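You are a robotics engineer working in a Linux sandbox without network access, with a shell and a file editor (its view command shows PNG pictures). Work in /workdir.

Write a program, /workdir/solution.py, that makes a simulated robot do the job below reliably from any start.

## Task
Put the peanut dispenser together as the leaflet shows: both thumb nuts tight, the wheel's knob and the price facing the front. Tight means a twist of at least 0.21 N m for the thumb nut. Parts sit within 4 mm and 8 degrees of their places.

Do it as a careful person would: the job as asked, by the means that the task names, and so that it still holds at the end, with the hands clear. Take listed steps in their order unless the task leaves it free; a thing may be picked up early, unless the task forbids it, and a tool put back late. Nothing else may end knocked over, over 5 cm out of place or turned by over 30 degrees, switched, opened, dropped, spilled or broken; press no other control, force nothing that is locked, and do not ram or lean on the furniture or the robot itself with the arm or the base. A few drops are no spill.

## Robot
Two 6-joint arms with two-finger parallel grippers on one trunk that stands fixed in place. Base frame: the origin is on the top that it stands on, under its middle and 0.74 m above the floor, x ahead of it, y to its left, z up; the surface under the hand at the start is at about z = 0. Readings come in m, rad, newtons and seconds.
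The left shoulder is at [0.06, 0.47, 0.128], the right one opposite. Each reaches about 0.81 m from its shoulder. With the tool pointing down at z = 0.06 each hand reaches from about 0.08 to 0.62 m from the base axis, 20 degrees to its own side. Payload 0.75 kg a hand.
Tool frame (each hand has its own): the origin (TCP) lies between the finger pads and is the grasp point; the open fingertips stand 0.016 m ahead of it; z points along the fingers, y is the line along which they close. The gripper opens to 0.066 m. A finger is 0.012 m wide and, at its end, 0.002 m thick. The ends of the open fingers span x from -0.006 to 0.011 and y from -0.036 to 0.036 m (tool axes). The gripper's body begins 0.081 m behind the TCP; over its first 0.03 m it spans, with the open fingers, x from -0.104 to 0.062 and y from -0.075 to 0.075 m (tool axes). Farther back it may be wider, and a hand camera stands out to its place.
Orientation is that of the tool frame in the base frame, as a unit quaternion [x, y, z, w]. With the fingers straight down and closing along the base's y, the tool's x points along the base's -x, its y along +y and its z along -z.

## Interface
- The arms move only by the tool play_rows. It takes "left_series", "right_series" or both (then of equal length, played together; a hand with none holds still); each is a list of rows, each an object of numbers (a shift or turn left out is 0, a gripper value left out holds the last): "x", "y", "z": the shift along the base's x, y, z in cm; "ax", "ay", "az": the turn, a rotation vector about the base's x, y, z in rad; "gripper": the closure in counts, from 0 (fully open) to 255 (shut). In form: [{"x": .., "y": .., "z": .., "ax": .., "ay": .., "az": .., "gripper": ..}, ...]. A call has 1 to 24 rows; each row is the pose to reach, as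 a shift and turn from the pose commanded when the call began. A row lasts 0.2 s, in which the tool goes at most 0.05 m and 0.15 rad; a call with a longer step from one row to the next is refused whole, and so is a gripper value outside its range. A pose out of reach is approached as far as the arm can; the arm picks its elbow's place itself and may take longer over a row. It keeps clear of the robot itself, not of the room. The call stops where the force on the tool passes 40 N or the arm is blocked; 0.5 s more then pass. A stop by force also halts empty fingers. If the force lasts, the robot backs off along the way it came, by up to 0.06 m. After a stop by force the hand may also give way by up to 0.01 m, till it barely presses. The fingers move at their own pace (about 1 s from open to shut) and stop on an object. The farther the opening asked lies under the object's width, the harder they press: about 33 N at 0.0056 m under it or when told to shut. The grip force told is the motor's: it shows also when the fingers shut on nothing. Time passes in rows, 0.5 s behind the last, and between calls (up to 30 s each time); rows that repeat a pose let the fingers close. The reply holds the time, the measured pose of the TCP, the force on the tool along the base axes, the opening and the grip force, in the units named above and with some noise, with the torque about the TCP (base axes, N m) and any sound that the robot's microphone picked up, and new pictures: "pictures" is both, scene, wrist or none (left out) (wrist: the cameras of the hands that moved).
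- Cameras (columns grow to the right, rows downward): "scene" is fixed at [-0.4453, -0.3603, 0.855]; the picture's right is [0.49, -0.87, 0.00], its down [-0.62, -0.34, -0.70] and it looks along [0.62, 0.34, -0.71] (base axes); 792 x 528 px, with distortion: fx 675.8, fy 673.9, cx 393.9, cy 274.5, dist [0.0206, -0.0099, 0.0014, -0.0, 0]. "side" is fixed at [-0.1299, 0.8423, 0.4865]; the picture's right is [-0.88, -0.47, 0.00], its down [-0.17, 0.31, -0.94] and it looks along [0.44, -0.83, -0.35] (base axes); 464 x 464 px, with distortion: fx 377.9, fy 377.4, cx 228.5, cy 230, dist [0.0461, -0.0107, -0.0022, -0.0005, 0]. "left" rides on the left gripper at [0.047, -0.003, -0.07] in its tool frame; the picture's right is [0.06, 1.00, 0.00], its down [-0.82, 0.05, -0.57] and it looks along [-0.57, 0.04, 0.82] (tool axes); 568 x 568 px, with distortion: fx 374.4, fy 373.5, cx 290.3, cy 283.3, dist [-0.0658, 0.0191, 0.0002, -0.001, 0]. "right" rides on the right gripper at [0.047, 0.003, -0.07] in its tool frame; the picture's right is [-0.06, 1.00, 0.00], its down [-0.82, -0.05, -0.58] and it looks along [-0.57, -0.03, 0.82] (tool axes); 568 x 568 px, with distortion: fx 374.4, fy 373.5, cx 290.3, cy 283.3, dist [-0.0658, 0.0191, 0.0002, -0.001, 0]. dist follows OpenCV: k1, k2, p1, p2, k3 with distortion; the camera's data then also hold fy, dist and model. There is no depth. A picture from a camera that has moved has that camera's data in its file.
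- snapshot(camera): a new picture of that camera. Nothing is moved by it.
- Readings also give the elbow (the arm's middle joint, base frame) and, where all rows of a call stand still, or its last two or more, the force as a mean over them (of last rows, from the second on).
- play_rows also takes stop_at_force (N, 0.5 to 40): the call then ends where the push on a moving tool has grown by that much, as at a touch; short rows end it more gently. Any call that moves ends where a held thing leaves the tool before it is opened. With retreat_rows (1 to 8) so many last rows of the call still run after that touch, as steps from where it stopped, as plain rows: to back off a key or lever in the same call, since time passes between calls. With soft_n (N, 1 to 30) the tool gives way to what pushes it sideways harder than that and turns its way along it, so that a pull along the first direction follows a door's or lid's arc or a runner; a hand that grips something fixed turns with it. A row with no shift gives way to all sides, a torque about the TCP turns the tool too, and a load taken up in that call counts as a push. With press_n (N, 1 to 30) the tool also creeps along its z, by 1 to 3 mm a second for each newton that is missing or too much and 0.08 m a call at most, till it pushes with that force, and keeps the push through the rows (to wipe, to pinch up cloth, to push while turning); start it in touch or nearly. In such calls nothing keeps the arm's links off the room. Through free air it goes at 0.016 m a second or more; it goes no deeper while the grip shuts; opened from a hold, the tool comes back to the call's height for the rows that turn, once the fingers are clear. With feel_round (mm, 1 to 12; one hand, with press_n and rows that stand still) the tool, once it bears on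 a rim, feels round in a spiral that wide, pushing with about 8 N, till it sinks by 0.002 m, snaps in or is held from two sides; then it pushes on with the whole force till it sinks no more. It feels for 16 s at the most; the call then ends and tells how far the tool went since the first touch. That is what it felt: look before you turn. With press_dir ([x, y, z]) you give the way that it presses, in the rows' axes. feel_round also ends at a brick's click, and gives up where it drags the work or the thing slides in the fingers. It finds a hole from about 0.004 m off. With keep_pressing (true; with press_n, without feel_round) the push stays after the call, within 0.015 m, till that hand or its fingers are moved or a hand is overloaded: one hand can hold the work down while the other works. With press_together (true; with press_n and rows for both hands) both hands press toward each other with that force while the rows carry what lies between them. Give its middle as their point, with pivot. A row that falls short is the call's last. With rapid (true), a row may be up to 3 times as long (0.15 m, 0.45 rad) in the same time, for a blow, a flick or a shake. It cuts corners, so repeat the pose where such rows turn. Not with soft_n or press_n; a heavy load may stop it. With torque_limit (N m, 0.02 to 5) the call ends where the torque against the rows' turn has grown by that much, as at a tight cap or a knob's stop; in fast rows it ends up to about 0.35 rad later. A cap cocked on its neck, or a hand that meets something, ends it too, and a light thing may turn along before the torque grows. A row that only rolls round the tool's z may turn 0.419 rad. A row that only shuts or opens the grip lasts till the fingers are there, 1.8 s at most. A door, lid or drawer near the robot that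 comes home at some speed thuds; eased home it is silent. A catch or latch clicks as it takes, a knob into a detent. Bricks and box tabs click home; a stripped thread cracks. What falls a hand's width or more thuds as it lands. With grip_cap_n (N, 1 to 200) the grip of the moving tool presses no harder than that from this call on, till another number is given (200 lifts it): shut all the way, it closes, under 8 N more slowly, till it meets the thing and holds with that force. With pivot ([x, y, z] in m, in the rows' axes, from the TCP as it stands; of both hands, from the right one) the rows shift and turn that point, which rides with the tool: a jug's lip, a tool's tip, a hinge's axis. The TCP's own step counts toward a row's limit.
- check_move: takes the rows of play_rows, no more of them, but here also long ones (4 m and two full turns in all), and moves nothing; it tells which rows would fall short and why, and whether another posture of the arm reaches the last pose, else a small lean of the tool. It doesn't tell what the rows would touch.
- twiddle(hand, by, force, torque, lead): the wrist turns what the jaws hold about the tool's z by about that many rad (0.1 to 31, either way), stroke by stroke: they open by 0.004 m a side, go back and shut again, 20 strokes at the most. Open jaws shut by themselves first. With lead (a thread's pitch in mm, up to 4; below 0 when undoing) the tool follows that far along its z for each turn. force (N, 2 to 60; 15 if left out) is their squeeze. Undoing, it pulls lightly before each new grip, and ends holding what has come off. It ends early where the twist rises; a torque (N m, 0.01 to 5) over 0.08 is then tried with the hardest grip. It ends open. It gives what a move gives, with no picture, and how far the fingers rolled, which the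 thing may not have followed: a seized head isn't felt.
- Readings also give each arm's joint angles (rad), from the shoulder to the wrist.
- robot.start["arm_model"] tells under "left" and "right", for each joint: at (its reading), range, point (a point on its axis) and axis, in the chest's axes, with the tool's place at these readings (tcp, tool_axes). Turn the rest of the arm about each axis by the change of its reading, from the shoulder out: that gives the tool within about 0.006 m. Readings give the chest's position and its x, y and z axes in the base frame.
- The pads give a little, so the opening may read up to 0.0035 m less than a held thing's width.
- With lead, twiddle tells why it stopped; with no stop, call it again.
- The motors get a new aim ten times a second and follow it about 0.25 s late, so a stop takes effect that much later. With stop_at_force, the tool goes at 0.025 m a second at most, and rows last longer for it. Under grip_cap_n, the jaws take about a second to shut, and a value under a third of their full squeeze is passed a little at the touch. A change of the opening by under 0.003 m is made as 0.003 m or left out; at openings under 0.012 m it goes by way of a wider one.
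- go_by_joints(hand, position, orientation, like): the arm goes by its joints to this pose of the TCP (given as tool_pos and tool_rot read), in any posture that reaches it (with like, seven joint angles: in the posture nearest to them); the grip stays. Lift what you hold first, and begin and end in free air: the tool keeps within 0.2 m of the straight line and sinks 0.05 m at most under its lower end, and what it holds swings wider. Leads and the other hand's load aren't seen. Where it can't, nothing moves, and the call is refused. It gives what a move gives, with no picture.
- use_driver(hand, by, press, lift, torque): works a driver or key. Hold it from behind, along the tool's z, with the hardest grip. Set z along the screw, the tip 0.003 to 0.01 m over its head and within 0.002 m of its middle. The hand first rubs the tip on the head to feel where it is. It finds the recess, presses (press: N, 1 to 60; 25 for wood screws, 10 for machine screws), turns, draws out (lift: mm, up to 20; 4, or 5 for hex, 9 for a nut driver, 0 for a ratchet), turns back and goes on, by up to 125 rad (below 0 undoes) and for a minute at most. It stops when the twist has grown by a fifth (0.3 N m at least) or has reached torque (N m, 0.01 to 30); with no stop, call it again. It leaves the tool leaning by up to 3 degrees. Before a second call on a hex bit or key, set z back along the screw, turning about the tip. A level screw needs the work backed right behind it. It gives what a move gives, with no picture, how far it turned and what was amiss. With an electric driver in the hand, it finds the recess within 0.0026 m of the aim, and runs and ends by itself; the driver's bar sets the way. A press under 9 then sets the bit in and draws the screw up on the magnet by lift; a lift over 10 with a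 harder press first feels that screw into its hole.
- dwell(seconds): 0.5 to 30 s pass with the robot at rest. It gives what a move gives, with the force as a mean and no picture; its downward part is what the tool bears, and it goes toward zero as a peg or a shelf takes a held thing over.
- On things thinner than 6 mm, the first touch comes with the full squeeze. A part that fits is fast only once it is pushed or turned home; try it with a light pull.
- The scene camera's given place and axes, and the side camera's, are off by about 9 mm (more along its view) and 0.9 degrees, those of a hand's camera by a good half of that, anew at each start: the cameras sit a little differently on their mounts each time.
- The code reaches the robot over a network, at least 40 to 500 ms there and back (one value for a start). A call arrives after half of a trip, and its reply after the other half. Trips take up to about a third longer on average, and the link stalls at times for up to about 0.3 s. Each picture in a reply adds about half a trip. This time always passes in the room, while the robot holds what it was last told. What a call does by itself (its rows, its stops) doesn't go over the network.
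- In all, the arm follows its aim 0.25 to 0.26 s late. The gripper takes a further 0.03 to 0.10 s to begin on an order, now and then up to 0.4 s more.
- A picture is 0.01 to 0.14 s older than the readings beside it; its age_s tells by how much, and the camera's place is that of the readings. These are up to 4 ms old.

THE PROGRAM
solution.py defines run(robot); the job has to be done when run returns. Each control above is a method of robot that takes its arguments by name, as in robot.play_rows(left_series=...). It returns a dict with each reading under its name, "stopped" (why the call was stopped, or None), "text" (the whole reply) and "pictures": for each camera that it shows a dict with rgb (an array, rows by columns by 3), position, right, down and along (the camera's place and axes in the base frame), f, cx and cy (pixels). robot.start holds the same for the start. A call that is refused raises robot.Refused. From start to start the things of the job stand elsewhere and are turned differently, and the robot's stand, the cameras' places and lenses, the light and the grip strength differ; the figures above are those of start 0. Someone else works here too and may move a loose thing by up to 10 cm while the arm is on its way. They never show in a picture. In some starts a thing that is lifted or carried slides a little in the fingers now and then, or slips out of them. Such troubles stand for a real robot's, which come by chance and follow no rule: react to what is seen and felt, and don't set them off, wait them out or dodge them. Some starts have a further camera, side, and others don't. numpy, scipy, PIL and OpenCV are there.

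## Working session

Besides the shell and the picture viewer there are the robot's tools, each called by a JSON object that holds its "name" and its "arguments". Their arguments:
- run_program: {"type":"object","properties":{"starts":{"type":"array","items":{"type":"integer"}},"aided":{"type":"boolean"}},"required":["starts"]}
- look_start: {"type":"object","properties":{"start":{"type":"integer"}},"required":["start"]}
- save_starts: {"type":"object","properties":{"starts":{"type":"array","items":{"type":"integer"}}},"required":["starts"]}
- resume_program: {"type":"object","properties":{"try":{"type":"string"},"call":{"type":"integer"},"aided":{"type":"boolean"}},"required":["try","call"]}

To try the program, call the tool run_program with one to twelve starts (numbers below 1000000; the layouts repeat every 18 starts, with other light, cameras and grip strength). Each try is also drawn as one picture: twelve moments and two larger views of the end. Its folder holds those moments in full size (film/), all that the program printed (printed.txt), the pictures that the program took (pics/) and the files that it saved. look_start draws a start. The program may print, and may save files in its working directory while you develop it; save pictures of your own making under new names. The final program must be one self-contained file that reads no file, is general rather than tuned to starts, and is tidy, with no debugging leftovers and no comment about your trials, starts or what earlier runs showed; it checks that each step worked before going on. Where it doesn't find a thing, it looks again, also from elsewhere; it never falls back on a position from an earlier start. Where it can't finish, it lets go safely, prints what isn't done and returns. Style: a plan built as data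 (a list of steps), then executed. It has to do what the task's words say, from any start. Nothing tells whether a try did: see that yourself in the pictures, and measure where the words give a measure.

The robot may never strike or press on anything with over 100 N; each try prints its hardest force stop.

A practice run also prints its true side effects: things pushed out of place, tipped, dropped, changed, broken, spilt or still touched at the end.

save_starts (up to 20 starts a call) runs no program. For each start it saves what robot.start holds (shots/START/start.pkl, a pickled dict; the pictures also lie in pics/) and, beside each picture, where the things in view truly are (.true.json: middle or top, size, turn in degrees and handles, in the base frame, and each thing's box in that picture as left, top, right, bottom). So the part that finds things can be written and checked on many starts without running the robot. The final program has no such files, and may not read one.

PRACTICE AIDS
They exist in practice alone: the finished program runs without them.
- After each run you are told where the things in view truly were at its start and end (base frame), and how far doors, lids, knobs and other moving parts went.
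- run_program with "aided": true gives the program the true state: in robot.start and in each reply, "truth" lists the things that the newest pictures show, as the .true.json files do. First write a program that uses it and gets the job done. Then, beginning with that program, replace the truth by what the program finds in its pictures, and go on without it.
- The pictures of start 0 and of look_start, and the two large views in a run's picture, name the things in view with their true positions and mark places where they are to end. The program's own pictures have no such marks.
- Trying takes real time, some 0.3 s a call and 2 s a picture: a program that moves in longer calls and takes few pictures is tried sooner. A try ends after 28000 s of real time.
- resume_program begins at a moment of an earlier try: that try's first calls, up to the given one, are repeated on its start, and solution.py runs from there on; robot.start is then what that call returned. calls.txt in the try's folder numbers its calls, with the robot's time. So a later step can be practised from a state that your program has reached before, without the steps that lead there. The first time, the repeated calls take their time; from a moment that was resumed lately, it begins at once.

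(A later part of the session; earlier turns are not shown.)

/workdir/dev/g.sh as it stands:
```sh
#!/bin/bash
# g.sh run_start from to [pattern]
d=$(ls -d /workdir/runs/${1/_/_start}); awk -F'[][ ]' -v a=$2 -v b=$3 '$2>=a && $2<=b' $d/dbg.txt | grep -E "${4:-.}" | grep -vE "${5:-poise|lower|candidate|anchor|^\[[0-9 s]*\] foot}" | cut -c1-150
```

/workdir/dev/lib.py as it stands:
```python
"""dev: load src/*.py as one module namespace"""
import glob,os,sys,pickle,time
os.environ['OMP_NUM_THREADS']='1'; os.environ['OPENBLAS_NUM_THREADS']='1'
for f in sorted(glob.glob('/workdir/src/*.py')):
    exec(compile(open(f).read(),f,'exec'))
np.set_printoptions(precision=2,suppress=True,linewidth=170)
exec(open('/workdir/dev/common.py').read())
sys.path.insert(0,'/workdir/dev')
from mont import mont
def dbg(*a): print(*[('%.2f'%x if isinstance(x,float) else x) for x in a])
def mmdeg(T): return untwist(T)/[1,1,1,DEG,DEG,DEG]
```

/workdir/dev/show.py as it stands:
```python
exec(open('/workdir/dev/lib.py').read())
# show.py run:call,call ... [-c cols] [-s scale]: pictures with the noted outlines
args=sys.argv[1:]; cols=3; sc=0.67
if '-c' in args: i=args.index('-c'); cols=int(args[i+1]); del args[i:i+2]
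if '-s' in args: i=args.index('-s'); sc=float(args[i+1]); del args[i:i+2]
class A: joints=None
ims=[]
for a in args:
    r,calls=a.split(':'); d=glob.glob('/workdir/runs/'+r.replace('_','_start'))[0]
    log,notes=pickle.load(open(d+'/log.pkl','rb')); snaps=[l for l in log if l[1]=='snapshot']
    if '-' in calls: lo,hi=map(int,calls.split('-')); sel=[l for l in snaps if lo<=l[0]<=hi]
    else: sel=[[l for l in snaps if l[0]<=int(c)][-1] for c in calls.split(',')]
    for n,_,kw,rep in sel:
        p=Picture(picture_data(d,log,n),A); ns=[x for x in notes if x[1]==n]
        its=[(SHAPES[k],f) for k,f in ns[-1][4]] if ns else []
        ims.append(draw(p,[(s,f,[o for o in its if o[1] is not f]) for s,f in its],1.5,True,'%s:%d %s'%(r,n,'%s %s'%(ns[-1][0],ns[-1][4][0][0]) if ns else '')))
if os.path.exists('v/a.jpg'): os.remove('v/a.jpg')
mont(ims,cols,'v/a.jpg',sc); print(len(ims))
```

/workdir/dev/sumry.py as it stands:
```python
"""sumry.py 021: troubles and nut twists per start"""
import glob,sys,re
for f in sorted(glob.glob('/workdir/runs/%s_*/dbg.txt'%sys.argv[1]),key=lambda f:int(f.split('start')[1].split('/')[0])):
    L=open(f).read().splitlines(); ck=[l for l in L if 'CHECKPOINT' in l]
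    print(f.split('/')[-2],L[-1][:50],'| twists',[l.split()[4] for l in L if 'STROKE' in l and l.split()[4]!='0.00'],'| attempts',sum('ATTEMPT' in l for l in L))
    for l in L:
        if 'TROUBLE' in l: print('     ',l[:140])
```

{"name": "run_program", "arguments": {"starts": [61,62,63,64,65,66,67,68,69,70,71,72]}}

```text
start 61: the program ran to its end; ended at 1783 s after 968 calls; force stops 0; side effects: none; picture: runs/026_start61/film.png
truly, at the start (base frame, m): catch dish middle [0.133, 0.092, 0.009], turned -10.0 degrees; measuring cup middle [0.224, -0.201, 0.02], turned -163.0 degrees; dispenser bridge middle [0.33, 0.195, 0.022], turned -93.0 degrees; price plate middle [0.4, 0.192, 0.03], turned -93.0 degrees; dispenser spout middle [0.198, -0.28, 0.021], turned 98.0 degrees; wheel housing middle [0.472, -0.418, 0.025], turned -84.0 degrees; paddle wheel middle [0.382, -0.188, 0.017], turned -75.0 degrees; clear hopper middle [0.491, -0.159, 0.054], turned -106.0 degrees; hopper lid middle [0.37, -0.328, 0.017], turned 70.0 degrees; thumb nut middle [0.18, 0.004, 0.008], turned -20.0 degrees; thumb nut middle [0.201, -0.092, 0.008], turned -107.0 degrees; dispenser foot middle [0.33, -0.03, 0.054], turned -90.0 degrees; drying board middle [0.352, 0.194, 0.009], turned -93.0 degrees; dispenser leaflet middle [0.571, 0.193, 0.133], turned -85.0 degrees; peanut case middle [0.605, -0.36, 0.065], turned -95.0 degrees
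truly, at the end (base frame, m): catch dish middle [0.341, -0.029, 0.023], turned -90.0 degrees; measuring cup middle [0.341, -0.03, 0.038], turned 18.0 degrees; dispenser bridge middle [0.34, -0.031, 0.092], turned -90.0 degrees; price plate middle [0.276, 0.031, 0.038], turned -90.0 degrees; dispenser spout middle [0.34, -0.03, 0.091], turned 0.0 degrees; wheel housing middle [0.341, -0.03, 0.129], turned -90.0 degrees; paddle wheel middle [0.333, -0.029, 0.138], turned -90.0 degrees; clear hopper middle [0.341, -0.029, 0.2], turned -90.0 degrees; hopper lid middle [0.342, -0.029, 0.263], turned -90.0 degrees; thumb nut middle [0.34, 0.04, 0.103], turned 16.0 degrees; thumb nut middle [0.34, -0.1, 0.103], turned 148.0 degrees; drying board middle [0.351, 0.194, 0.009], turned -93.0 degrees; peanut case middle [0.605, -0.36, 0.065], turned -95.0 degrees
The dispenser is put together.

start 62: the program ran to its end; ended at 1678 s after 1026 calls; force stops 0; side effects: none; picture: runs/026_start62/film.png
truly, at the start (base frame, m): catch dish middle [0.117, 0.192, 0.009], turned 79.0 degrees; measuring cup middle [0.358, 0.137, 0.02], turned 169.0 degrees; dispenser bridge middle [0.218, 0.198, 0.022], turned -90.0 degrees; price plate middle [0.288, 0.198, 0.03], turned -90.0 degrees; dispenser spout middle [0.42, -0.029, 0.021], turned 127.0 degrees; wheel housing middle [0.141, -0.224, 0.025], turned 49.0 degrees; paddle wheel middle [0.283, -0.18, 0.017], turned -85.0 degrees; clear hopper middle [0.394, -0.258, 0.054], turned -98.0 degrees; hopper lid middle [0.271, -0.412, 0.017], turned -158.0 degrees; thumb nut middle [0.109, 0.001, 0.008], turned -108.0 degrees; thumb nut middle [0.166, -0.122, 0.008], turned -165.0 degrees; dispenser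 foot middle [0.28, -0.03, 0.054], turned -90.0 degrees; drying board middle [0.241, 0.198, 0.009], turned -90.0 degrees; peanut case middle [0.555, -0.36, 0.065], turned -95.0 degrees; dispenser leaflet middle [0.579, 0.24, 0.133], turned -91.0 degrees
truly, at the end (base frame, m): catch dish middle [0.29, -0.03, 0.023], turned 90.0 degrees; measuring cup middle [0.292, -0.032, 0.038], turned -137.0 degrees; dispenser bridge middle [0.29, -0.031, 0.092], turned -90.0 degrees; price plate middle [0.226, 0.032, 0.038], turned -90.0 degrees; dispenser spout middle [0.29, -0.03, 0.091], turned -180.0 degrees; wheel housing middle [0.29, -0.03, 0.129], turned 90.0 degrees; paddle wheel middle [0.282, -0.029, 0.138], turned -90.0 degrees; clear hopper middle [0.29, -0.029, 0.2], turned -90.0 degrees; hopper lid middle [0.289, -0.029, 0.263], turned 90.0 degrees; thumb nut middle [0.29, -0.1, 0.103], turned 131.0 degrees; thumb nut middle [0.29, 0.04, 0.103], turned 136.0 degrees; peanut case middle [0.555, -0.36, 0.065], turned -95.0 degrees; drying board middle [0.24, 0.198, 0.009], turned -90.0 degrees; dispenser leaflet middle [0.579, 0.24, 0.133], turned -91.0 degrees
While trying to tighten the left thumb nut: the nut is not where it was.
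The dispenser is put together.

start 63: the program ran to its end; ended at 1430 s after 843 calls; force stops 0; side effects: none; picture: runs/026_start63/film.png
truly, at the start (base frame, m): catch dish middle [0.125, 0.131, 0.009], turned 166.0 degrees; measuring cup middle [0.235, 0.13, 0.02], turned 118.0 degrees; dispenser bridge middle [0.411, 0.249, 0.022], turned -88.0 degrees; price plate middle [0.481, 0.251, 0.03], turned -88.0 degrees; dispenser spout middle [0.205, -0.26, 0.021], turned -170.0 degrees; wheel housing middle [0.476, -0.019, 0.025], turned -18.0 degrees; paddle wheel middle [0.334, -0.205, 0.017], turned -100.0 degrees; clear hopper middle [0.457, -0.307, 0.054], turned -110.0 degrees; hopper lid middle [0.21, -0.38, 0.017], turned -152.0 degrees; thumb nut middle [0.318, 0.142, 0.008], turned -159.0 degrees; thumb nut middle [0.19, 0.011, 0.008], turned 17.0 degrees; dispenser foot middle [0.33, -0.03, 0.054], turned -90.0 degrees; drying board middle [0.433, 0.25, 0.009], turned -88.0 degrees; dispenser leaflet middle [0.663, 0.257, 0.133], turned -87.0 degrees; peanut case middle [0.605, -0.36, 0.065], turned -95.0 degrees
truly, at the end (base frame, m): catch dish middle [0.34, -0.029, 0.023], turned 90.0 degrees; measuring cup middle [0.341, -0.029, 0.038], turned 120.0 degrees; dispenser bridge middle [0.34, -0.03, 0.092], turned -90.0 degrees; price plate middle [0.276, 0.032, 0.038], turned -90.0 degrees; dispenser spout middle [0.341, -0.03, 0.091], turned 90.0 degrees; wheel housing middle [0.34, -0.029, 0.129], turned -90.0 degrees; paddle wheel middle [0.333, -0.029, 0.138], turned -90.0 degrees; clear hopper middle [0.341, -0.029, 0.2], turned -90.0 degrees; hopper lid middle [0.341, -0.029, 0.263], turned 90.0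 degrees; thumb nut middle [0.34, 0.04, 0.103], turned -122.0 degrees; thumb nut middle [0.34, -0.1, 0.103], turned 56.0 degrees; drying board middle [0.433, 0.25, 0.009], turned -88.0 degrees; peanut case middle [0.605, -0.36, 0.065], turned -95.0 degrees
The dispenser is put together.

start 64: the program ran to its end; ended at 1470 s after 862 calls; force stops 0; side effects: none; picture: runs/026_start64/film.png
truly, at the start (base frame, m): catch dish middle [0.149, 0.176, 0.009], turned 69.0 degrees; measuring cup middle [0.489, -0.054, 0.02], turned -59.0 degrees; dispenser bridge middle [0.32, 0.195, 0.022], turned -90.0 degrees; price plate middle [0.39, 0.195, 0.03], turned -90.0 degrees; dispenser spout middle [0.488, -0.144, 0.021], turned 135.0 degrees; wheel housing middle [0.193, -0.318, 0.025], turned 135.0 degrees; paddle wheel middle [0.218, -0.187, 0.017], turned -128.0 degrees; clear hopper middle [0.41, -0.33, 0.054], turned 96.0 degrees; hopper lid middle [0.308, -0.348, 0.017], turned -88.0 degrees; thumb nut middle [0.193, -0.008, 0.008], turned 19.0 degrees; thumb nut middle [0.208, -0.083, 0.008], turned 67.0 degrees; dispenser foot middle [0.33, -0.03, 0.054], turned -90.0 degrees; drying board middle [0.343, 0.195, 0.009], turned -90.0 degrees; dispenser leaflet middle [0.539, 0.226, 0.133], turned -93.0 degrees; peanut case middle [0.605, -0.36, 0.065], turned -95.0 degrees
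truly, at the end (base frame, m): catch dish middle [0.341, -0.03, 0.023], turned -90.0 degrees; measuring cup middle [0.34, -0.03, 0.038], turned -29.0 degrees; dispenser bridge middle [0.341, -0.03, 0.092], turned -90.0 degrees; price plate middle [0.276, 0.032, 0.038], turned -90.0 degrees; dispenser spout middle [0.341, -0.029, 0.091], turned 180.0 degrees; wheel housing middle [0.342, -0.029, 0.129], turned -90.0 degrees; paddle wheel middle [0.334, -0.029, 0.138], turned -90.0 degrees; clear hopper middle [0.342, -0.029, 0.2], turned -90.0 degrees; hopper lid middle [0.342, -0.028, 0.263], turned 90.0 degrees; thumb nut middle [0.34, 0.04, 0.103], turned 2.0 degrees; thumb nut middle [0.34, -0.1, 0.103], turned -34.0 degrees; drying board middle [0.341, 0.195, 0.009], turned -90.0 degrees; dispenser leaflet middle [0.539, 0.226, 0.133], turned -93.0 degrees; peanut case middle [0.605, -0.36, 0.065], turned -95.0 degrees
The dispenser is put together.

start 65: the program ran to its end; ended at 1712 s after 935 calls; force stops 0; side effects: none; picture: runs/026_start65/film.png
truly, at the start (base frame, m): catch dish middle [0.181, 0.202, 0.009], turned -45.0 degrees; measuring cup middle [0.455, 0.133, 0.02], turned -84.0 degrees; dispenser bridge middle [0.324, 0.168, 0.022], turned -90.0 degrees; price plate middle [0.394, 0.168, 0.03], turned -90.0 degrees; dispenser spout middle [0.544, -0.247, 0.021], turned -95.0 degrees; wheel housing middle [0.202, -0.27, 0.025], turned 159.0 degrees; paddle wheel middle [0.372, -0.234, 0.017], turned -88.0 degrees; clear hopper middle [0.439, -0.489, 0.054], turned -59.0 degrees; hopper lid middle [0.304, -0.447, 0.017], turned -104.0 degrees; thumb nut middle [0.142, -0.063, 0.008], turned 70.0 degrees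; thumb nut middle [0.168, -0.115, 0.008], turned -177.0 degrees; dispenser foot middle [0.33, -0.08, 0.054], turned -90.0 degrees; drying board middle [0.347, 0.168, 0.009], turned -90.0 degrees; peanut case middle [0.605, -0.41, 0.065], turned -95.0 degrees; dispenser leaflet middle [0.617, 0.175, 0.133], turned -90.0 degrees
truly, at the end (base frame, m): catch dish middle [0.341, -0.079, 0.023], turned 90.0 degrees; measuring cup middle [0.34, -0.08, 0.038], turned -45.0 degrees; dispenser bridge middle [0.341, -0.08, 0.092], turned -90.0 degrees; price plate middle [0.276, -0.018, 0.038], turned -90.0 degrees; dispenser spout middle [0.341, -0.079, 0.091], turned 90.0 degrees; wheel housing middle [0.341, -0.079, 0.129], turned -90.0 degrees; paddle wheel middle [0.334, -0.078, 0.138], turned -90.0 degrees; clear hopper middle [0.342, -0.078, 0.2], turned 90.0 degrees; hopper lid middle [0.342, -0.078, 0.263], turned 90.0 degrees; thumb nut middle [0.34, -0.15, 0.103], turned -33.0 degrees; thumb nut middle [0.34, -0.01, 0.103], turned -22.0 degrees; peanut case middle [0.605, -0.41, 0.065], turned -95.0 degrees; drying board middle [0.346, 0.168, 0.009], turned -90.0 degrees
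While trying to lay the wheel in the notches, knob to the front: the wheel is not where it was.
The dispenser is put together.

start 66: the program ran to its end; ended at 1638 s after 926 calls; force stops 0; side effects: none; picture: runs/026_start66/film.png
truly, at the start (base frame, m): catch dish middle [0.119, 0.094, 0.009], turned -100.0 degrees; measuring cup middle [0.195, 0.056, 0.02], turned -2.0 degrees; dispenser bridge middle [0.229, 0.201, 0.022], turned -84.0 degrees; price plate middle [0.298, 0.209, 0.03], turned -84.0 degrees; dispenser spout middle [0.401, -0.156, 0.021], turned -84.0 degrees; wheel housing middle [0.026, -0.294, 0.025], turned -28.0 degrees; paddle wheel middle [0.282, -0.271, 0.017], turned -92.0 degrees; clear hopper middle [0.406, -0.243, 0.054], turned 168.0 degrees; hopper lid middle [0.165, -0.261, 0.017], turned 109.0 degrees; thumb nut middle [0.129, -0.058, 0.008], turned 36.0 degrees; thumb nut middle [0.157, -0.144, 0.008], turned -160.0 degrees; dispenser foot middle [0.28, -0.08, 0.054], turned -90.0 degrees; drying board middle [0.251, 0.204, 0.009], turned -84.0 degrees; dispenser leaflet middle [0.551, 0.19, 0.133], turned -76.0 degrees; peanut case middle [0.555, -0.41, 0.065], turned -95.0 degrees
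truly, at the end (base frame, m): catch dish middle [0.29, -0.079, 0.023], turned -90.0 degrees; measuring cup middle [0.29, -0.079, 0.038], turned 22.0 degrees; dispenser bridge middle [0.29, -0.08, 0.092], turned 90.0 degrees; price plate middle [0.226, -0.018, 0.038], turned -90.0 degrees; dispenser spout middle [0.29, -0.08, 0.091], turned 90.0 degrees; wheel housing middle [0.289, -0.08, 0.129], turned 90.0 degrees; paddle wheel middle [0.282, -0.08, 0.138], turned -91.0 degrees; clear hopper middle [0.29, -0.08, 0.2], turned -90.0 degrees; hopper lid middle [0.29, -0.079, 0.263], turned -90.0 degrees; thumb nut middle [0.29, -0.15, 0.103], turned -79.0 degrees; thumb nut middle [0.29, -0.01, 0.103], turned 10.0 degrees; peanut case middle [0.555, -0.41, 0.065], turned -95.0 degrees; drying board middle [0.25, 0.204, 0.009], turned -83.0 degrees
The dispenser is put together.

start 67: the program ran to its end; ended at 2195 s after 1199 calls; force stops 0; side effects: none; picture: runs/026_start67/film.png
truly, at the start (base frame, m): catch dish middle [0.24, 0.3, 0.009], turned -135.0 degrees; measuring cup middle [0.132, 0.101, 0.02], turned -96.0 degrees; dispenser bridge middle [0.424, 0.333, 0.022], turned -92.0 degrees; price plate middle [0.494, 0.33, 0.03], turned -92.0 degrees; dispenser spout middle [0.265, -0.121, 0.021], turned -100.0 degrees; wheel housing middle [0.152, -0.294, 0.025], turned 3.0 degrees; paddle wheel middle [0.414, -0.101, 0.017], turned -58.0 degrees; clear hopper middle [0.438, -0.267, 0.054], turned -48.0 degrees; hopper lid middle [0.32, -0.346, 0.017], turned -80.0 degrees; thumb nut middle [0.202, 0.091, 0.008], turned -70.0 degrees; thumb nut middle [0.173, 0.001, 0.008], turned -1.0 degrees; dispenser foot middle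 [0.33, 0.07, 0.054], turned -90.0 degrees; drying board middle [0.447, 0.332, 0.009], turned -92.0 degrees; peanut case middle [0.605, -0.26, 0.065], turned -95.0 degrees
truly, at the end (base frame, m): catch dish middle [0.338, 0.07, 0.023], turned -92.0 degrees; measuring cup middle [0.337, 0.071, 0.038], turned -29.0 degrees; dispenser bridge middle [0.337, 0.07, 0.092], turned -92.0 degrees; price plate middle [0.275, 0.134, 0.038], turned -92.0 degrees; dispenser spout middle [0.337, 0.069, 0.091], turned 88.0 degrees; wheel housing middle [0.337, 0.069, 0.129], turned 89.0 degrees; paddle wheel middle [0.33, 0.069, 0.138], turned -92.0 degrees; clear hopper middle [0.337, 0.069, 0.2], turned 89.0 degrees; hopper lid middle [0.337, 0.068, 0.263], turned 89.0 degrees; thumb nut middle [0.339, 0.141, 0.103], turned -166.0 degrees; thumb nut middle [0.334, 0.001, 0.103], turned 10.0 degrees; drying board middle [0.449, 0.332, 0.009], turned -92.0 degrees
While trying to tighten the right thumb nut: the nut is not where it was.
While trying to tighten the right thumb nut: the fingers missed the nut.
While trying to tighten the right thumb nut: the left arm stopped: stopped in row 2 (left hand): the held thing left the tool; the commanded pose is now the measured one.
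The dispenser is put together.

start 68: the program ran to its end; ended at 1631 s after 891 calls; force stops 0; side effects: none; picture: runs/026_start68/film.png
truly, at the start (base frame, m): catch dish middle [0.154, 0.18, 0.009], turned 49.0 degrees; measuring cup middle [0.104, 0.016, 0.02], turned -97.0 degrees; dispenser bridge middle [0.296, 0.16, 0.022], turned -85.0 degrees; price plate middle [0.365, 0.166, 0.03], turned -85.0 degrees; dispenser spout middle [0.01, -0.132, 0.021], turned 104.0 degrees; wheel housing middle [-0.015, -0.331, 0.025], turned 143.0 degrees; paddle wheel middle [0.301, -0.239, 0.017], turned -70.0 degrees; clear hopper middle [0.242, -0.343, 0.054], turned 167.0 degrees; hopper lid middle [0.317, -0.473, 0.017], turned 50.0 degrees; thumb nut middle [0.151, -0.086, 0.008], turned -10.0 degrees; thumb nut middle [0.16, -0.165, 0.008], turned 20.0 degrees; peanut case middle [0.555, -0.41, 0.065], turned -95.0 degrees; dispenser leaflet middle [0.539, 0.256, 0.133], turned -87.0 degrees; dispenser foot middle [0.28, -0.08, 0.054], turned -90.0 degrees; drying board middle [0.318, 0.162, 0.009], turned -85.0 degrees
truly, at the end (base frame, m): catch dish middle [0.29, -0.079, 0.023], turned 90.0 degrees; measuring cup middle [0.291, -0.079, 0.038], turned -156.0 degrees; dispenser bridge middle [0.29, -0.08, 0.092], turned -90.0 degrees; price plate middle [0.226, -0.018, 0.038], turned -90.0 degrees; dispenser spout middle [0.29, -0.079, 0.091], turned 0.0 degrees; wheel housing middle [0.29, -0.079, 0.129], turned -89.0 degrees; paddle wheel middle [0.282, -0.079, 0.138], turned -89.0 degrees; clear hopper middle [0.29, -0.079, 0.2], turned 91.0 degrees; hopper lid middle [0.291, -0.078, 0.263], turned -89.0 degrees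; thumb nut middle [0.29, -0.15, 0.103], turned -110.0 degrees; thumb nut middle [0.29, -0.01, 0.103], turned 144.0 degrees; peanut case middle [0.555, -0.41, 0.065], turned -95.0 degrees; dispenser leaflet middle [0.539, 0.256, 0.133], turned -87.0 degrees; drying board middle [0.32, 0.162, 0.009], turned -85.0 degrees
The dispenser is put together.

start 69: the program ran to its end; ended at 1795 s after 915 calls; force stops 0; side effects: none; picture: runs/026_start69/film.png
truly, at the start (base frame, m): catch dish middle [0.131, 0.113, 0.009], turned 166.0 degrees; measuring cup middle [0.455, -0.119, 0.02], turned -162.0 degrees; dispenser bridge middle [0.309, 0.198, 0.022], turned -80.0 degrees; price plate middle [0.378, 0.209, 0.03], turned -80.0 degrees; dispenser spout middle [0.163, -0.122, 0.021], turned -78.0 degrees; wheel housing middle [0.063, -0.286, 0.025], turned 63.0 degrees; paddle wheel middle [0.288, -0.229, 0.017], turned 124.0 degrees; clear hopper middle [0.436, -0.246, 0.054], turned -133.0 degrees; hopper lid middle [0.319, -0.459, 0.017], turned -92.0 degrees; thumb nut middle [0.2, -0.002, 0.008], turned -99.0 degrees; thumb nut middle [0.149, -0.027, 0.008], turned 15.0 degrees; dispenser foot middle [0.33, -0.03, 0.054], turned -90.0 degrees; drying board middle [0.331, 0.201, 0.009], turned -80.0 degrees; dispenser leaflet middle [0.611, 0.237, 0.133], turned -93.0 degrees; peanut case middle [0.605, -0.36, 0.065], turned -95.0 degrees
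truly, at the end (base frame, m): catch dish middle [0.341, -0.03, 0.023], turned -90.0 degrees; measuring cup middle [0.341, -0.03, 0.038], turned -157.0 degrees; dispenser bridge middle [0.34, -0.03, 0.092], turned -90.0 degrees; price plate middle [0.276, 0.031, 0.038], turned -90.0 degrees; dispenser spout middle [0.34, -0.03, 0.091], turned 90.0 degrees; wheel housing middle [0.34, -0.03, 0.129], turned 90.0 degrees; paddle wheel middle [0.332, -0.029, 0.138], turned -90.0 degrees; clear hopper middle [0.341, -0.029, 0.2], turned -90.0 degrees; hopper lid middle [0.341, -0.029, 0.263], turned 90.0 degrees; thumb nut middle [0.34, -0.1, 0.103], turned -140.0 degrees; thumb nut middle [0.34, 0.04, 0.103], turned 25.0 degrees; drying board middle [0.331, 0.201, 0.009], turned -80.0 degrees; peanut case middle [0.605, -0.36, 0.065], turned -95.0 degrees
The dispenser is put together.

start 70: the program ran to its end; ended at 1656 s after 1016 calls; force stops 0; side effects: nut price is still touched; picture: runs/026_start70/film.png
truly, at the start (base frame, m): catch dish middle [0.098, 0.092, 0.009], turned 171.0 degrees; measuring cup middle [0.151, -0.298, 0.02], turned 48.0 degrees; dispenser bridge middle [0.278, 0.2, 0.022], turned -61.0 degrees; price plate middle [0.339, 0.234, 0.03], turned -61.0 degrees; dispenser spout middle [0.436, -0.191, 0.021], turned -26.0 degrees; wheel housing middle [0.207, -0.377, 0.025], turned 86.0 degrees; paddle wheel middle [0.141, -0.191, 0.017], turned -75.0 degrees; clear hopper middle [0.388, -0.35, 0.054], turned -100.0 degrees; hopper lid middle [0.363, -0.519, 0.017], turned -74.0 degrees; thumb nut middle [0.135, 0.002, 0.008], turned -100.0 degrees; thumb nut middle [0.124, -0.116, 0.008], turned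 90.0 degrees; dispenser foot middle [0.28, -0.08, 0.054], turned -90.0 degrees; drying board middle [0.297, 0.211, 0.009], turned -61.0 degrees; peanut case middle [0.555, -0.41, 0.065], turned -95.0 degrees; dispenser leaflet middle [0.56, 0.186, 0.133], turned -102.0 degrees
truly, at the end (base frame, m): catch dish middle [0.291, -0.08, 0.023], turned 90.0 degrees; measuring cup middle [0.291, -0.078, 0.038], turned -100.0 degrees; dispenser bridge middle [0.291, -0.081, 0.092], turned 90.0 degrees; price plate middle [0.239, 0.012, 0.297], turned -91.0 degrees; dispenser spout middle [0.29, -0.08, 0.091], turned -180.0 degrees; wheel housing middle [0.29, -0.08, 0.129], turned -90.0 degrees; paddle wheel middle [0.282, -0.08, 0.138], turned -90.0 degrees; clear hopper middle [0.29, -0.08, 0.2], turned 89.0 degrees; hopper lid middle [0.289, -0.08, 0.263], turned -91.0 degrees; thumb nut middle [0.29, -0.01, 0.103], turned -137.0 degrees; thumb nut middle [0.29, -0.15, 0.103], turned -78.0 degrees; dispenser foot middle [0.28, -0.08, 0.054], turned -90.0 degrees; drying board middle [0.297, 0.211, 0.009], turned -61.0 degrees; peanut case middle [0.555, -0.41, 0.065], turned -95.0 degrees; dispenser leaflet middle [0.56, 0.186, 0.133], turned -102.0 degrees
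While trying to stand the price plate in its slot, price to the front: the plate has shifted too far in the fingers.
While trying to stand the price plate in its slot, price to the front: the left arm has no clear way.
While trying to stand the price plate in its slot, price to the front: the left arm has no clear way.
While trying to stand the price plate in its slot, price to the front: the left arm has no clear way.
While trying to stand the price plate in its slot, price to the front: the left arm has no clear way.
While trying to stand the price plate in its slot, price to the front: the left arm has no clear way.
Giving up: the left arm has no clear way.
While leaving: the left arm has no clear way.
While leaving: the left arm has no clear way.
While leaving: the left arm has no clear way.
Not done: stand the price plate in its slot, price to the front.

start 71: the program ran to its end; ended at 2067 s after 1221 calls; force stops 0; side effects: none; picture: runs/026_start71/film.png
truly, at the start (base frame, m): catch dish middle [0.073, 0.206, 0.009], turned 136.0 degrees; measuring cup middle [0.144, -0.004, 0.02], turned -89.0 degrees; dispenser bridge middle [0.245, 0.19, 0.022], turned -104.0 degrees; price plate middle [0.313, 0.173, 0.03], turned -104.0 degrees; dispenser spout middle [0.115, -0.313, 0.021], turned -24.0 degrees; wheel housing middle [0.305, -0.34, 0.025], turned -101.0 degrees; paddle wheel middle [0.268, -0.229, 0.017], turned -91.0 degrees; clear hopper middle [0.413, -0.316, 0.054], turned -100.0 degrees; hopper lid middle [0.24, -0.497, 0.017], turned 3.0 degrees; thumb nut middle [0.138, -0.079, 0.008], turned 25.0 degrees; thumb nut middle [0.115, -0.136, 0.008], turned 13.0 degrees; peanut case middle [0.555, -0.41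, 0.065], turned -95.0 degrees; dispenser leaflet middle [0.6, 0.171, 0.133], turned -88.0 degrees; drying board middle [0.267, 0.185, 0.009], turned -104.0 degrees; dispenser foot middle [0.28, -0.08, 0.054], turned -90.0 degrees
truly, at the end (base frame, m): catch dish middle [0.291, -0.079, 0.023], turned 90.0 degrees; measuring cup middle [0.291, -0.079, 0.038], turned -30.0 degrees; dispenser bridge middle [0.29, -0.08, 0.092], turned -90.0 degrees; price plate middle [0.226, -0.018, 0.038], turned -90.0 degrees; dispenser spout middle [0.289, -0.08, 0.091], turned -180.0 degrees; wheel housing middle [0.289, -0.08, 0.129], turned 90.0 degrees; paddle wheel middle [0.281, -0.079, 0.138], turned -90.0 degrees; clear hopper middle [0.289, -0.08, 0.2], turned -90.0 degrees; hopper lid middle [0.289, -0.08, 0.263], turned -90.0 degrees; thumb nut middle [0.29, -0.15, 0.103], turned -91.0 degrees; thumb nut middle [0.29, -0.01, 0.103], turned -146.0 degrees; peanut case middle [0.555, -0.41, 0.065], turned -95.0 degrees; drying board middle [0.268, 0.185, 0.009], turned -104.0 degrees
While trying to set the hopper in the housing: the hopper does not go in.
The dispenser is put together.

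start 72: the program ran to its end; ended at 1941 s after 1050 calls; force stops 0; side effects: none; picture: runs/026_start72/film.png
truly, at the start (base frame, m): catch dish middle [0.112, 0.116, 0.009], turned -136.0 degrees; measuring cup middle [0.151, -0.255, 0.02], turned 17.0 degrees; dispenser bridge middle [0.286, 0.174, 0.022], turned -92.0 degrees; price plate middle [0.356, 0.171, 0.03], turned -92.0 degrees; dispenser spout middle [0.509, -0.112, 0.021], turned 99.0 degrees; wheel housing middle [0.038, -0.282, 0.025], turned -108.0 degrees; paddle wheel middle [0.297, -0.225, 0.017], turned 101.0 degrees; clear hopper middle [0.386, -0.381, 0.054], turned 68.0 degrees; hopper lid middle [0.213, -0.414, 0.017], turned -53.0 degrees; thumb nut middle [0.119, -0.015, 0.008], turned 30.0 degrees; thumb nut middle [0.138, -0.18, 0.008], turned 104.0 degrees; dispenser foot middle [0.28, -0.08, 0.054], turned -90.0 degrees; peanut case middle [0.555, -0.41, 0.065], turned -95.0 degrees; drying board middle [0.308, 0.173, 0.009], turned -92.0 degrees; dispenser leaflet middle [0.553, 0.233, 0.133], turned -109.0 degrees
truly, at the end (base frame, m): catch dish middle [0.29, -0.08, 0.023], turned -90.0 degrees; measuring cup middle [0.291, -0.08, 0.038], turned -37.0 degrees; dispenser bridge middle [0.29, -0.079, 0.092], turned -90.0 degrees; price plate middle [0.226, -0.018, 0.038], turned -90.0 degrees; dispenser spout middle [0.291, -0.079, 0.091], turned 180.0 degrees; wheel housing middle [0.291, -0.079, 0.129], turned -90.0 degrees; paddle wheel middle [0.283, -0.079, 0.138], turned -90.0 degrees; clear hopper middle [0.29, -0.079, 0.2], turned -90.0 degrees; hopper lid middle [0.291, -0.078, 0.263], turned 90.0 degrees; thumb nut middle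 [0.29, -0.01, 0.103], turned -24.0 degrees; thumb nut middle [0.29, -0.15, 0.103], turned 0.0 degrees; peanut case middle [0.555, -0.41, 0.065], turned -95.0 degrees; dispenser leaflet middle [0.553, 0.233, 0.133], turned -109.0 degrees; drying board middle [0.308, 0.173, 0.009], turned -92.0 degrees
The dispenser is put together.
```

```bash
cd /workdir && python dev/sumry.py 026 | cut -c1-170; grep -n "FETCH plate" runs/026_start70/dbg.txt; dev/g.sh 026_70 900 1016 "." "poise|candidate|anchor|lower" | sed -n '/FETCH plate/,$p' | head -70
```

```text
026_start61 [968 1783s] END real 2743s cpu 99s | twists ['0.39', '0.34'] | attempts 25
026_start62 [1026 1678s] END real 2667s cpu 108s | twists ['0.28', '0.33'] | attempts 29
      [221 365s] TROUBLE the nut is not where it was
026_start63 [843 1430s] END real 2255s cpu 80s | twists ['0.34', '0.41'] | attempts 17
026_start64 [862 1470s] END real 2276s cpu 77s | twists ['0.36', '0.39'] | attempts 18
026_start65 [935 1712s] END real 2646s cpu 124s | twists ['0.34', '0.33'] | attempts 24
      [637 1228s] TROUBLE the wheel is not where it was
026_start66 [926 1638s] END real 2544s cpu 80s | twists ['0.39', '0.34'] | attempts 21
026_start67 [1199 2195s] END real 3081s cpu 131s | twists ['0.33', '0.11', '0.38'] | attempts 20
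      [402 752s] TROUBLE the nut is not where it was
      [623 1223s] TROUBLE the fingers missed the nut
      [624 1224s] TROUBLE the left arm stopped: stopped in row 2 (left hand): the held thing left the tool; the commanded pose is now the measured
026_start68 [891 1630s] END real 2493s cpu 122s | twists ['0.34', '0.36'] | attempts 19
026_start69 [915 1795s] END real 2696s cpu 80s | twists ['0.40', '0.36'] | attempts 26
026_start70 [1016 1656s] END real 3060s cpu 91s | twists ['0.36', '0.35'] | attempts 31
      [993 1624s] TROUBLE the plate has shifted too far in the fingers
      [997 1634s] TROUBLE the left arm has no clear way
      [1001 1638s] TROUBLE the left arm has no clear way
      [1005 1643s] TROUBLE the left arm has no clear way
      [1009 1648s] TROUBLE the left arm has no clear way
      [1013 1653s] TROUBLE the left arm has no clear way
026_start71 [1221 2067s] END real 3456s cpu 160s | twists ['0.32', '0.34'] | attempts 39
      [1021 1656s] TROUBLE the hopper does not go in
026_start72 [1050 1941s] END real 3402s cpu 97s | twists ['0.33', '0.34'] | attempts 35
864:[703 1266s] FETCH plate plate left tilt 30 [1.59, 3.09] None
```

```bash
cd /workdir && dev/g.sh 026_70 703 1016 "." "poise|candidate|anchor|lower|track|aim " | head -130
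```

```text
[703 1266s] placed lid 0.91 229 1.17 0.99 [ 0.56 -1.05  0.06 -0.53  0.63 -0.34]
[703 1266s] CHECKPOINT 10 plate call 703 real 2008s cpu 66s
[703 1266s] FETCH plate plate left tilt 30 [1.59, 3.09] None
[704 1269s]    route 640.00 40.00 40.00 40.00
[706 1278s]       sweep 0.45 [ 1.88  5.18 -4.09  0.01  6.47 -2.12]
[706 1278s]    route 437.56 40.00 40.00 40.00
[708 1284s]       sweep 0.71 [-0.74  0.72 -0.68  0.75  3.58 -0.56]
[709 1284s] take plate 0.78 [ 0.63 -0.18  2.14 -0.   -0.07  0.69]
[711 1286s] take plate 0.76 [ 0.19 -0.02  0.1   0.   -0.26 -0.03]
[721 1300s] gripped 4.90 32.80 [ 1.09  0.   -0.05 -0.   -0.    0.  ]
[723 1302s]    route 507.47 31.70 19.79 19.79
[724 1306s]       sweep 3.62 [-10.5    2.86  -1.22  11.52   1.1  -13.98]
[725 1308s]       sweep 3.54 [-2.54 10.47 -8.15  4.79  9.15 -3.01]
[726 1308s]    in hand 0.61 81 [-0.48 -0.    1.09 -0.05  0.35  0.08]
[726 1308s]    at [-0.16 -2.77 27.54 -0.34  0.02 -0.38]
[732 1318s]    in hand 0.60 81 [ 0.01  0.01 -0.02  0.01  0.01 -0.02]
[732 1318s]    at [ 1.19  0.46 15.68  0.23 -0.63  0.53]
[741 1330s] ATTEMPT plate [0. 0.] [ 2.08  0.09 11.24] 6.74 q2 1.73
[742 1330s]    in hand 0.58 81 [ 0.   -0.01 -0.01  0.   -0.   -0.  ]
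[742 1330s]    at [ 2.08  0.01 11.34  0.36 -0.34 -0.27]
[754 1345s] ATTEMPT plate [0. 0.] [-0.04 -0.25  4.83] 0.33 q2 1.74
[760 1351s]    in hand 0.67 81 [ 1.33 -0.21 -4.92 -0.28 -0.32  0.38]
[760 1351s]    at [-0.66  0.28  5.45 -0.69  0.94 -0.65]
[761 1351s]    in hand 0.66 81 [-0.02  0.    0.08 -0.01  0.01  0.02]
[761 1351s]    at [-0.55  0.3   5.38 -0.77  0.98 -0.64]
[779 1375s] ATTEMPT plate [0.   0.25] [0.05 0.89 5.88] 1.38 q2 1.74
[783 1378s]    in hand 0.67 80 [-0.25 -0.03  0.62 -0.22  0.    0.37]
[783 1378s]    at [ 0.33  0.83  5.19 -0.13  0.33 -0.49]
[784 1378s]    in hand 0.67 80 [-0.01  0.    0.03 -0.    0.    0.  ]
[784 1378s]    at [ 0.33  0.85  5.14 -0.14  0.31 -0.5 ]
[788 1385s] ATTEMPT plate [ 0.   -0.25] [0.09 0.33 4.96] 0.46 q2 1.75
[792 1389s]    in hand 0.67 81 [ 0.04 -0.   -0.2   0.01 -0.   -0.01]
[792 1389s]    at [ 0.23  0.65  5.24  0.13  0.28 -0.09]
[793 1389s]    in hand 0.67 80 [-0.02  0.    0.05 -0.    0.    0.01]
[793 1389s]    at [ 0.28  0.66  5.21  0.14  0.31 -0.1 ]
[798 1396s] ATTEMPT plate [-0.5 -0.5] [-0.12  0.05  4.95] 0.45 q2 1.75
[802 1400s]    in hand 0.67 80 [-0.03  0.    0.04  0.   -0.    0.  ]
[802 1400s]    at [ 0.31  0.8   5.19 -0.12  0.44 -0.48]
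[803 1400s]    in hand 0.68 80 [ 0.01 -0.01 -0.01 -0.01 -0.    0.01]
[803 1400s]    at [ 0.32  0.85  5.24 -0.12  0.45 -0.48]
[809 1408s] ATTEMPT plate [ 0.25 -1.  ] [-0.37  0.13  4.98] 0.48 q2 1.75
[813 1412s]    in hand 0.67 81 [-0.01 -0.   -0.16 -0.02  0.01  0.03]
[813 1412s]    at [ 0.3   0.66  5.3  -0.09  0.37 -0.44]
[814 1412s]    in hand 0.68 81 [-0.02  0.    0.07 -0.   -0.    0.  ]
[814 1412s]    at [ 0.27  0.72  5.26 -0.13  0.36 -0.48]
[829 1431s] ATTEMPT plate [ 0.5 -1. ] [ 3.48 -2.51 13.27] 8.77 q2 1.75
[830 1431s]    in hand 0.66 82 [ 0.12 -0.03 -0.64  0.08 -0.01 -0.14]
[830 1431s]    at [ 3.47 -2.57 13.93  0.13 -0.72  0.03]
[845 1450s] ATTEMPT plate [ 0.5 -1. ] [ 2.67 -1.66 13.5 ] 9.00 q2 1.76
[846 1450s]    in hand 0.66 82 [ 0.05  0.   -0.03  0.18  0.   -0.32]
[846 1450s]    at [ 2.49 -1.62 13.57  0.32 -1.12  0.31]
[864 1473s] ATTEMPT plate [ 0.5 -1. ] [0.66 0.43 5.97] 1.47 q2 1.74
[868 1477s]    in hand 0.65 83 [-0.27  0.06  0.63 -0.15  0.02  0.28]
[868 1477s]    at [ 0.79  0.46  5.26 -0.13  0.27 -0.49]
[869 1477s]    in hand 0.67 83 [ 0.01 -0.   -0.01 -0.   -0.    0.01]
[869 1477s]    at [ 0.82  0.49  5.26 -0.14  0.28 -0.45]
[884 1497s] ATTEMPT plate [ 0.   -1.25] [-0.65 -0.08  4.  ] -0.50 q2 1.76
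[888 1501s]    in hand 0.67 82 [ 0.18 -0.03 -0.66 -0.13  0.01  0.23]
[888 1501s]    at [-0.21  0.6   4.89 -0.22  0.38 -0.45]
[889 1501s]    in hand 0.67 82 [-0.02  0.    0.08  0.   -0.   -0.  ]
[889 1501s]    at [-0.23  0.68  4.83 -0.24  0.38 -0.47]
[907 1524s] ATTEMPT plate [ 0.25 -1.25] [0.39 0.19 5.54] 1.04 q2 1.74
[911 1528s]    in hand 0.66 82 [-0.15 -0.02  0.17  0.04 -0.01 -0.08]
[911 1528s]    at [ 0.39  0.55  5.18  0.15  0.42 -0.48]
[912 1528s]    in hand 0.66 82 [ 0.   -0.    0.02 -0.   -0.    0.  ]
[912 1528s]    at [ 0.41  0.55  5.14  0.14  0.4  -0.48]
[929 1550s] ATTEMPT plate [ 0.25 -1.25] [0.58 0.23 5.46] 0.96 q2 1.74
[933 1554s]    in hand 0.68 82 [-0.02  0.05 -0.07  0.02 -0.   -0.02]
[933 1554s]    at [ 0.36  0.19  5.18  0.17  0.31 -0.01]
[934 1554s]    in hand 0.67 82 [ 0.01 -0.   -0.03  0.01 -0.   -0.01]
[934 1554s]    at [0.35 0.2  5.21 0.18 0.34 0.01]
[945 1569s] ATTEMPT plate [ 0.25 -1.25] [ 0.25 -0.01  5.11] 0.61 q2 1.74
[949 1572s]    in hand 0.67 82 [-0.07 -0.02  0.14 -0.02  0.    0.03]
[949 1572s]    at [ 0.39  0.42  5.09  0.15  0.48 -0.07]
[950 1572s]    in hand 0.67 82 [ 0.01 -0.   -0.02 -0.01  0.    0.01]
[950 1572s]    at [ 0.42  0.41  5.14  0.17  0.52 -0.06]
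[962 1588s] ATTEMPT plate [ 0.   -1.25] [-0.11 -0.19  4.9 ] 0.40 q2 1.75
[966 1592s]    in hand 0.70 81 [-0.02 -0.04 -0.05 -0.12  0.01  0.2 ]
[966 1592s]    at [ 0.44  0.36  5.04  0.05  0.32 -0.42]
[967 1592s]    in hand 0.69 81 [ 0.03  0.   -0.09  0.01  0.   -0.02]
[967 1592s]    at [ 0.36 -0.2   5.18  0.09  0.33 -0.41]
[972 1599s] ATTEMPT plate [ 0.  -1.5] [ 0.33 -0.67  5.21] 0.71 q2 1.75
[976 1603s]    in hand 0.68 80 [-0.03 -0.03 -0.08 -0.1   0.    0.16]
[976 1603s]    at [ 0.22 -1.75  5.32 -0.04  0.41 -0.38]
[977 1603s]    in hand 0.69 80 [ 0.22 -0.05 -0.54 -0.02  0.01  0.01]
[977 1603s]    at [ -1.08 -15.42   4.21  -0.03   0.42  -0.37]
[992 1624s] ATTEMPT plate [-0.75 -1.25] [  2.96 -14.73  10.03] 5.53 q2 1.70
[993 1624s]    in hand 0.62 85 [ 2.83 -0.01 -5.3   0.56  0.11 -1.08]
[993 1624s]    at [ -3.46 -70.69  -0.66  -1.61   0.22  -0.57]
[993 1624s] TROUBLE the plate has shifted too far in the fingers
[997 1634s] TROUBLE the left arm has no clear way
[1001 1638s] TROUBLE the left arm has no clear way
[1005 1643s] TROUBLE the left arm has no clear way
[1009 1648s] TROUBLE the left arm has no clear way
[1013 1653s] TROUBLE the left arm has no clear way
[1016 1656s] END real 3060s cpu 91s
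```

```bash
cd /workdir && python dev/show.py 026_70:742,760,846,976,977,993 -c 3; dev/g.sh 026_70 754 761 "." "candidate|anchor"; dev/g.sh 026_70 972 1000 "track|sweep|route"
```

```text
6
[754 1345s]       lower 0.33 [ 0.25 -0.04] [0.   4.03 0.   0.   0.   0.  ] [1.1, -4.7, 4.6]
[754 1345s] ATTEMPT plate [0. 0.] [-0.04 -0.25  4.83] 0.33 q2 1.74
[755 1347s]       lower 2.98 [0.51 0.12] [ 0.    8.74 -2.88  0.    0.   -0.  ] [-2.2, 5.3, 0.9]
[756 1348s]       lower 1.32 [0.28 0.08] [ 1.12  7.3  -2.29  0.    0.   -0.  ] [-4.2, 6.5, 1.4]
[757 1349s]       lower 1.33 [0.17 0.09] [ 0.    3.24 -0.    0.    0.   -0.  ] [-3.2, 2.0, 2.8]
[758 1350s]       lower 1.27 [0.14 0.5 ] [ 0.    6.16 -0.    0.    0.   -0.  ] [-2.7, 4.6, 3.9]
[759 1351s]       lower 1.35 [-0.12  0.91] [ 0.    8.06  0.    0.    0.   -0.  ] [-3.1, 8.0, 4.4]
[760 1351s]    in hand 0.67 81 [ 1.33 -0.21 -4.92 -0.28 -0.32  0.38]
[760 1351s]    track 0.63 768 [ 0.05 -0.15  0.14 -0.04 -0.12 -0.14]
[760 1351s] aim plate
[760 1351s]    at [-0.66  0.28  5.45 -0.69  0.94 -0.65]
[761 1351s]    in hand 0.66 81 [-0.02  0.    0.08 -0.01  0.01  0.02]
[761 1351s]    track 0.64 766 [-0.03  0.08 -0.01 -0.05 -0.08 -0.02]
[761 1351s] aim plate
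[761 1351s]    at [-0.55  0.3   5.38 -0.77  0.98 -0.64]
[761 1351s]       poise [-2.34 -0.    5.77 -0.19] -5.62 [ -4.5  -19.5   19.82   0.   -31.05  -0.  ] [ 3. -3.  1. -1.  3. -1.]
[976 1603s]    track 0.64 801 [-0.93 -0.12  0.21 -0.   -0.   -0.08]
[977 1603s]    track 0.63 758 [-2.6   0.07  2.24 -0.01  0.03 -0.03]
[993 1624s]    track 0.43 585 [-13.21  -0.3   18.57   0.15   0.03   0.11]
```

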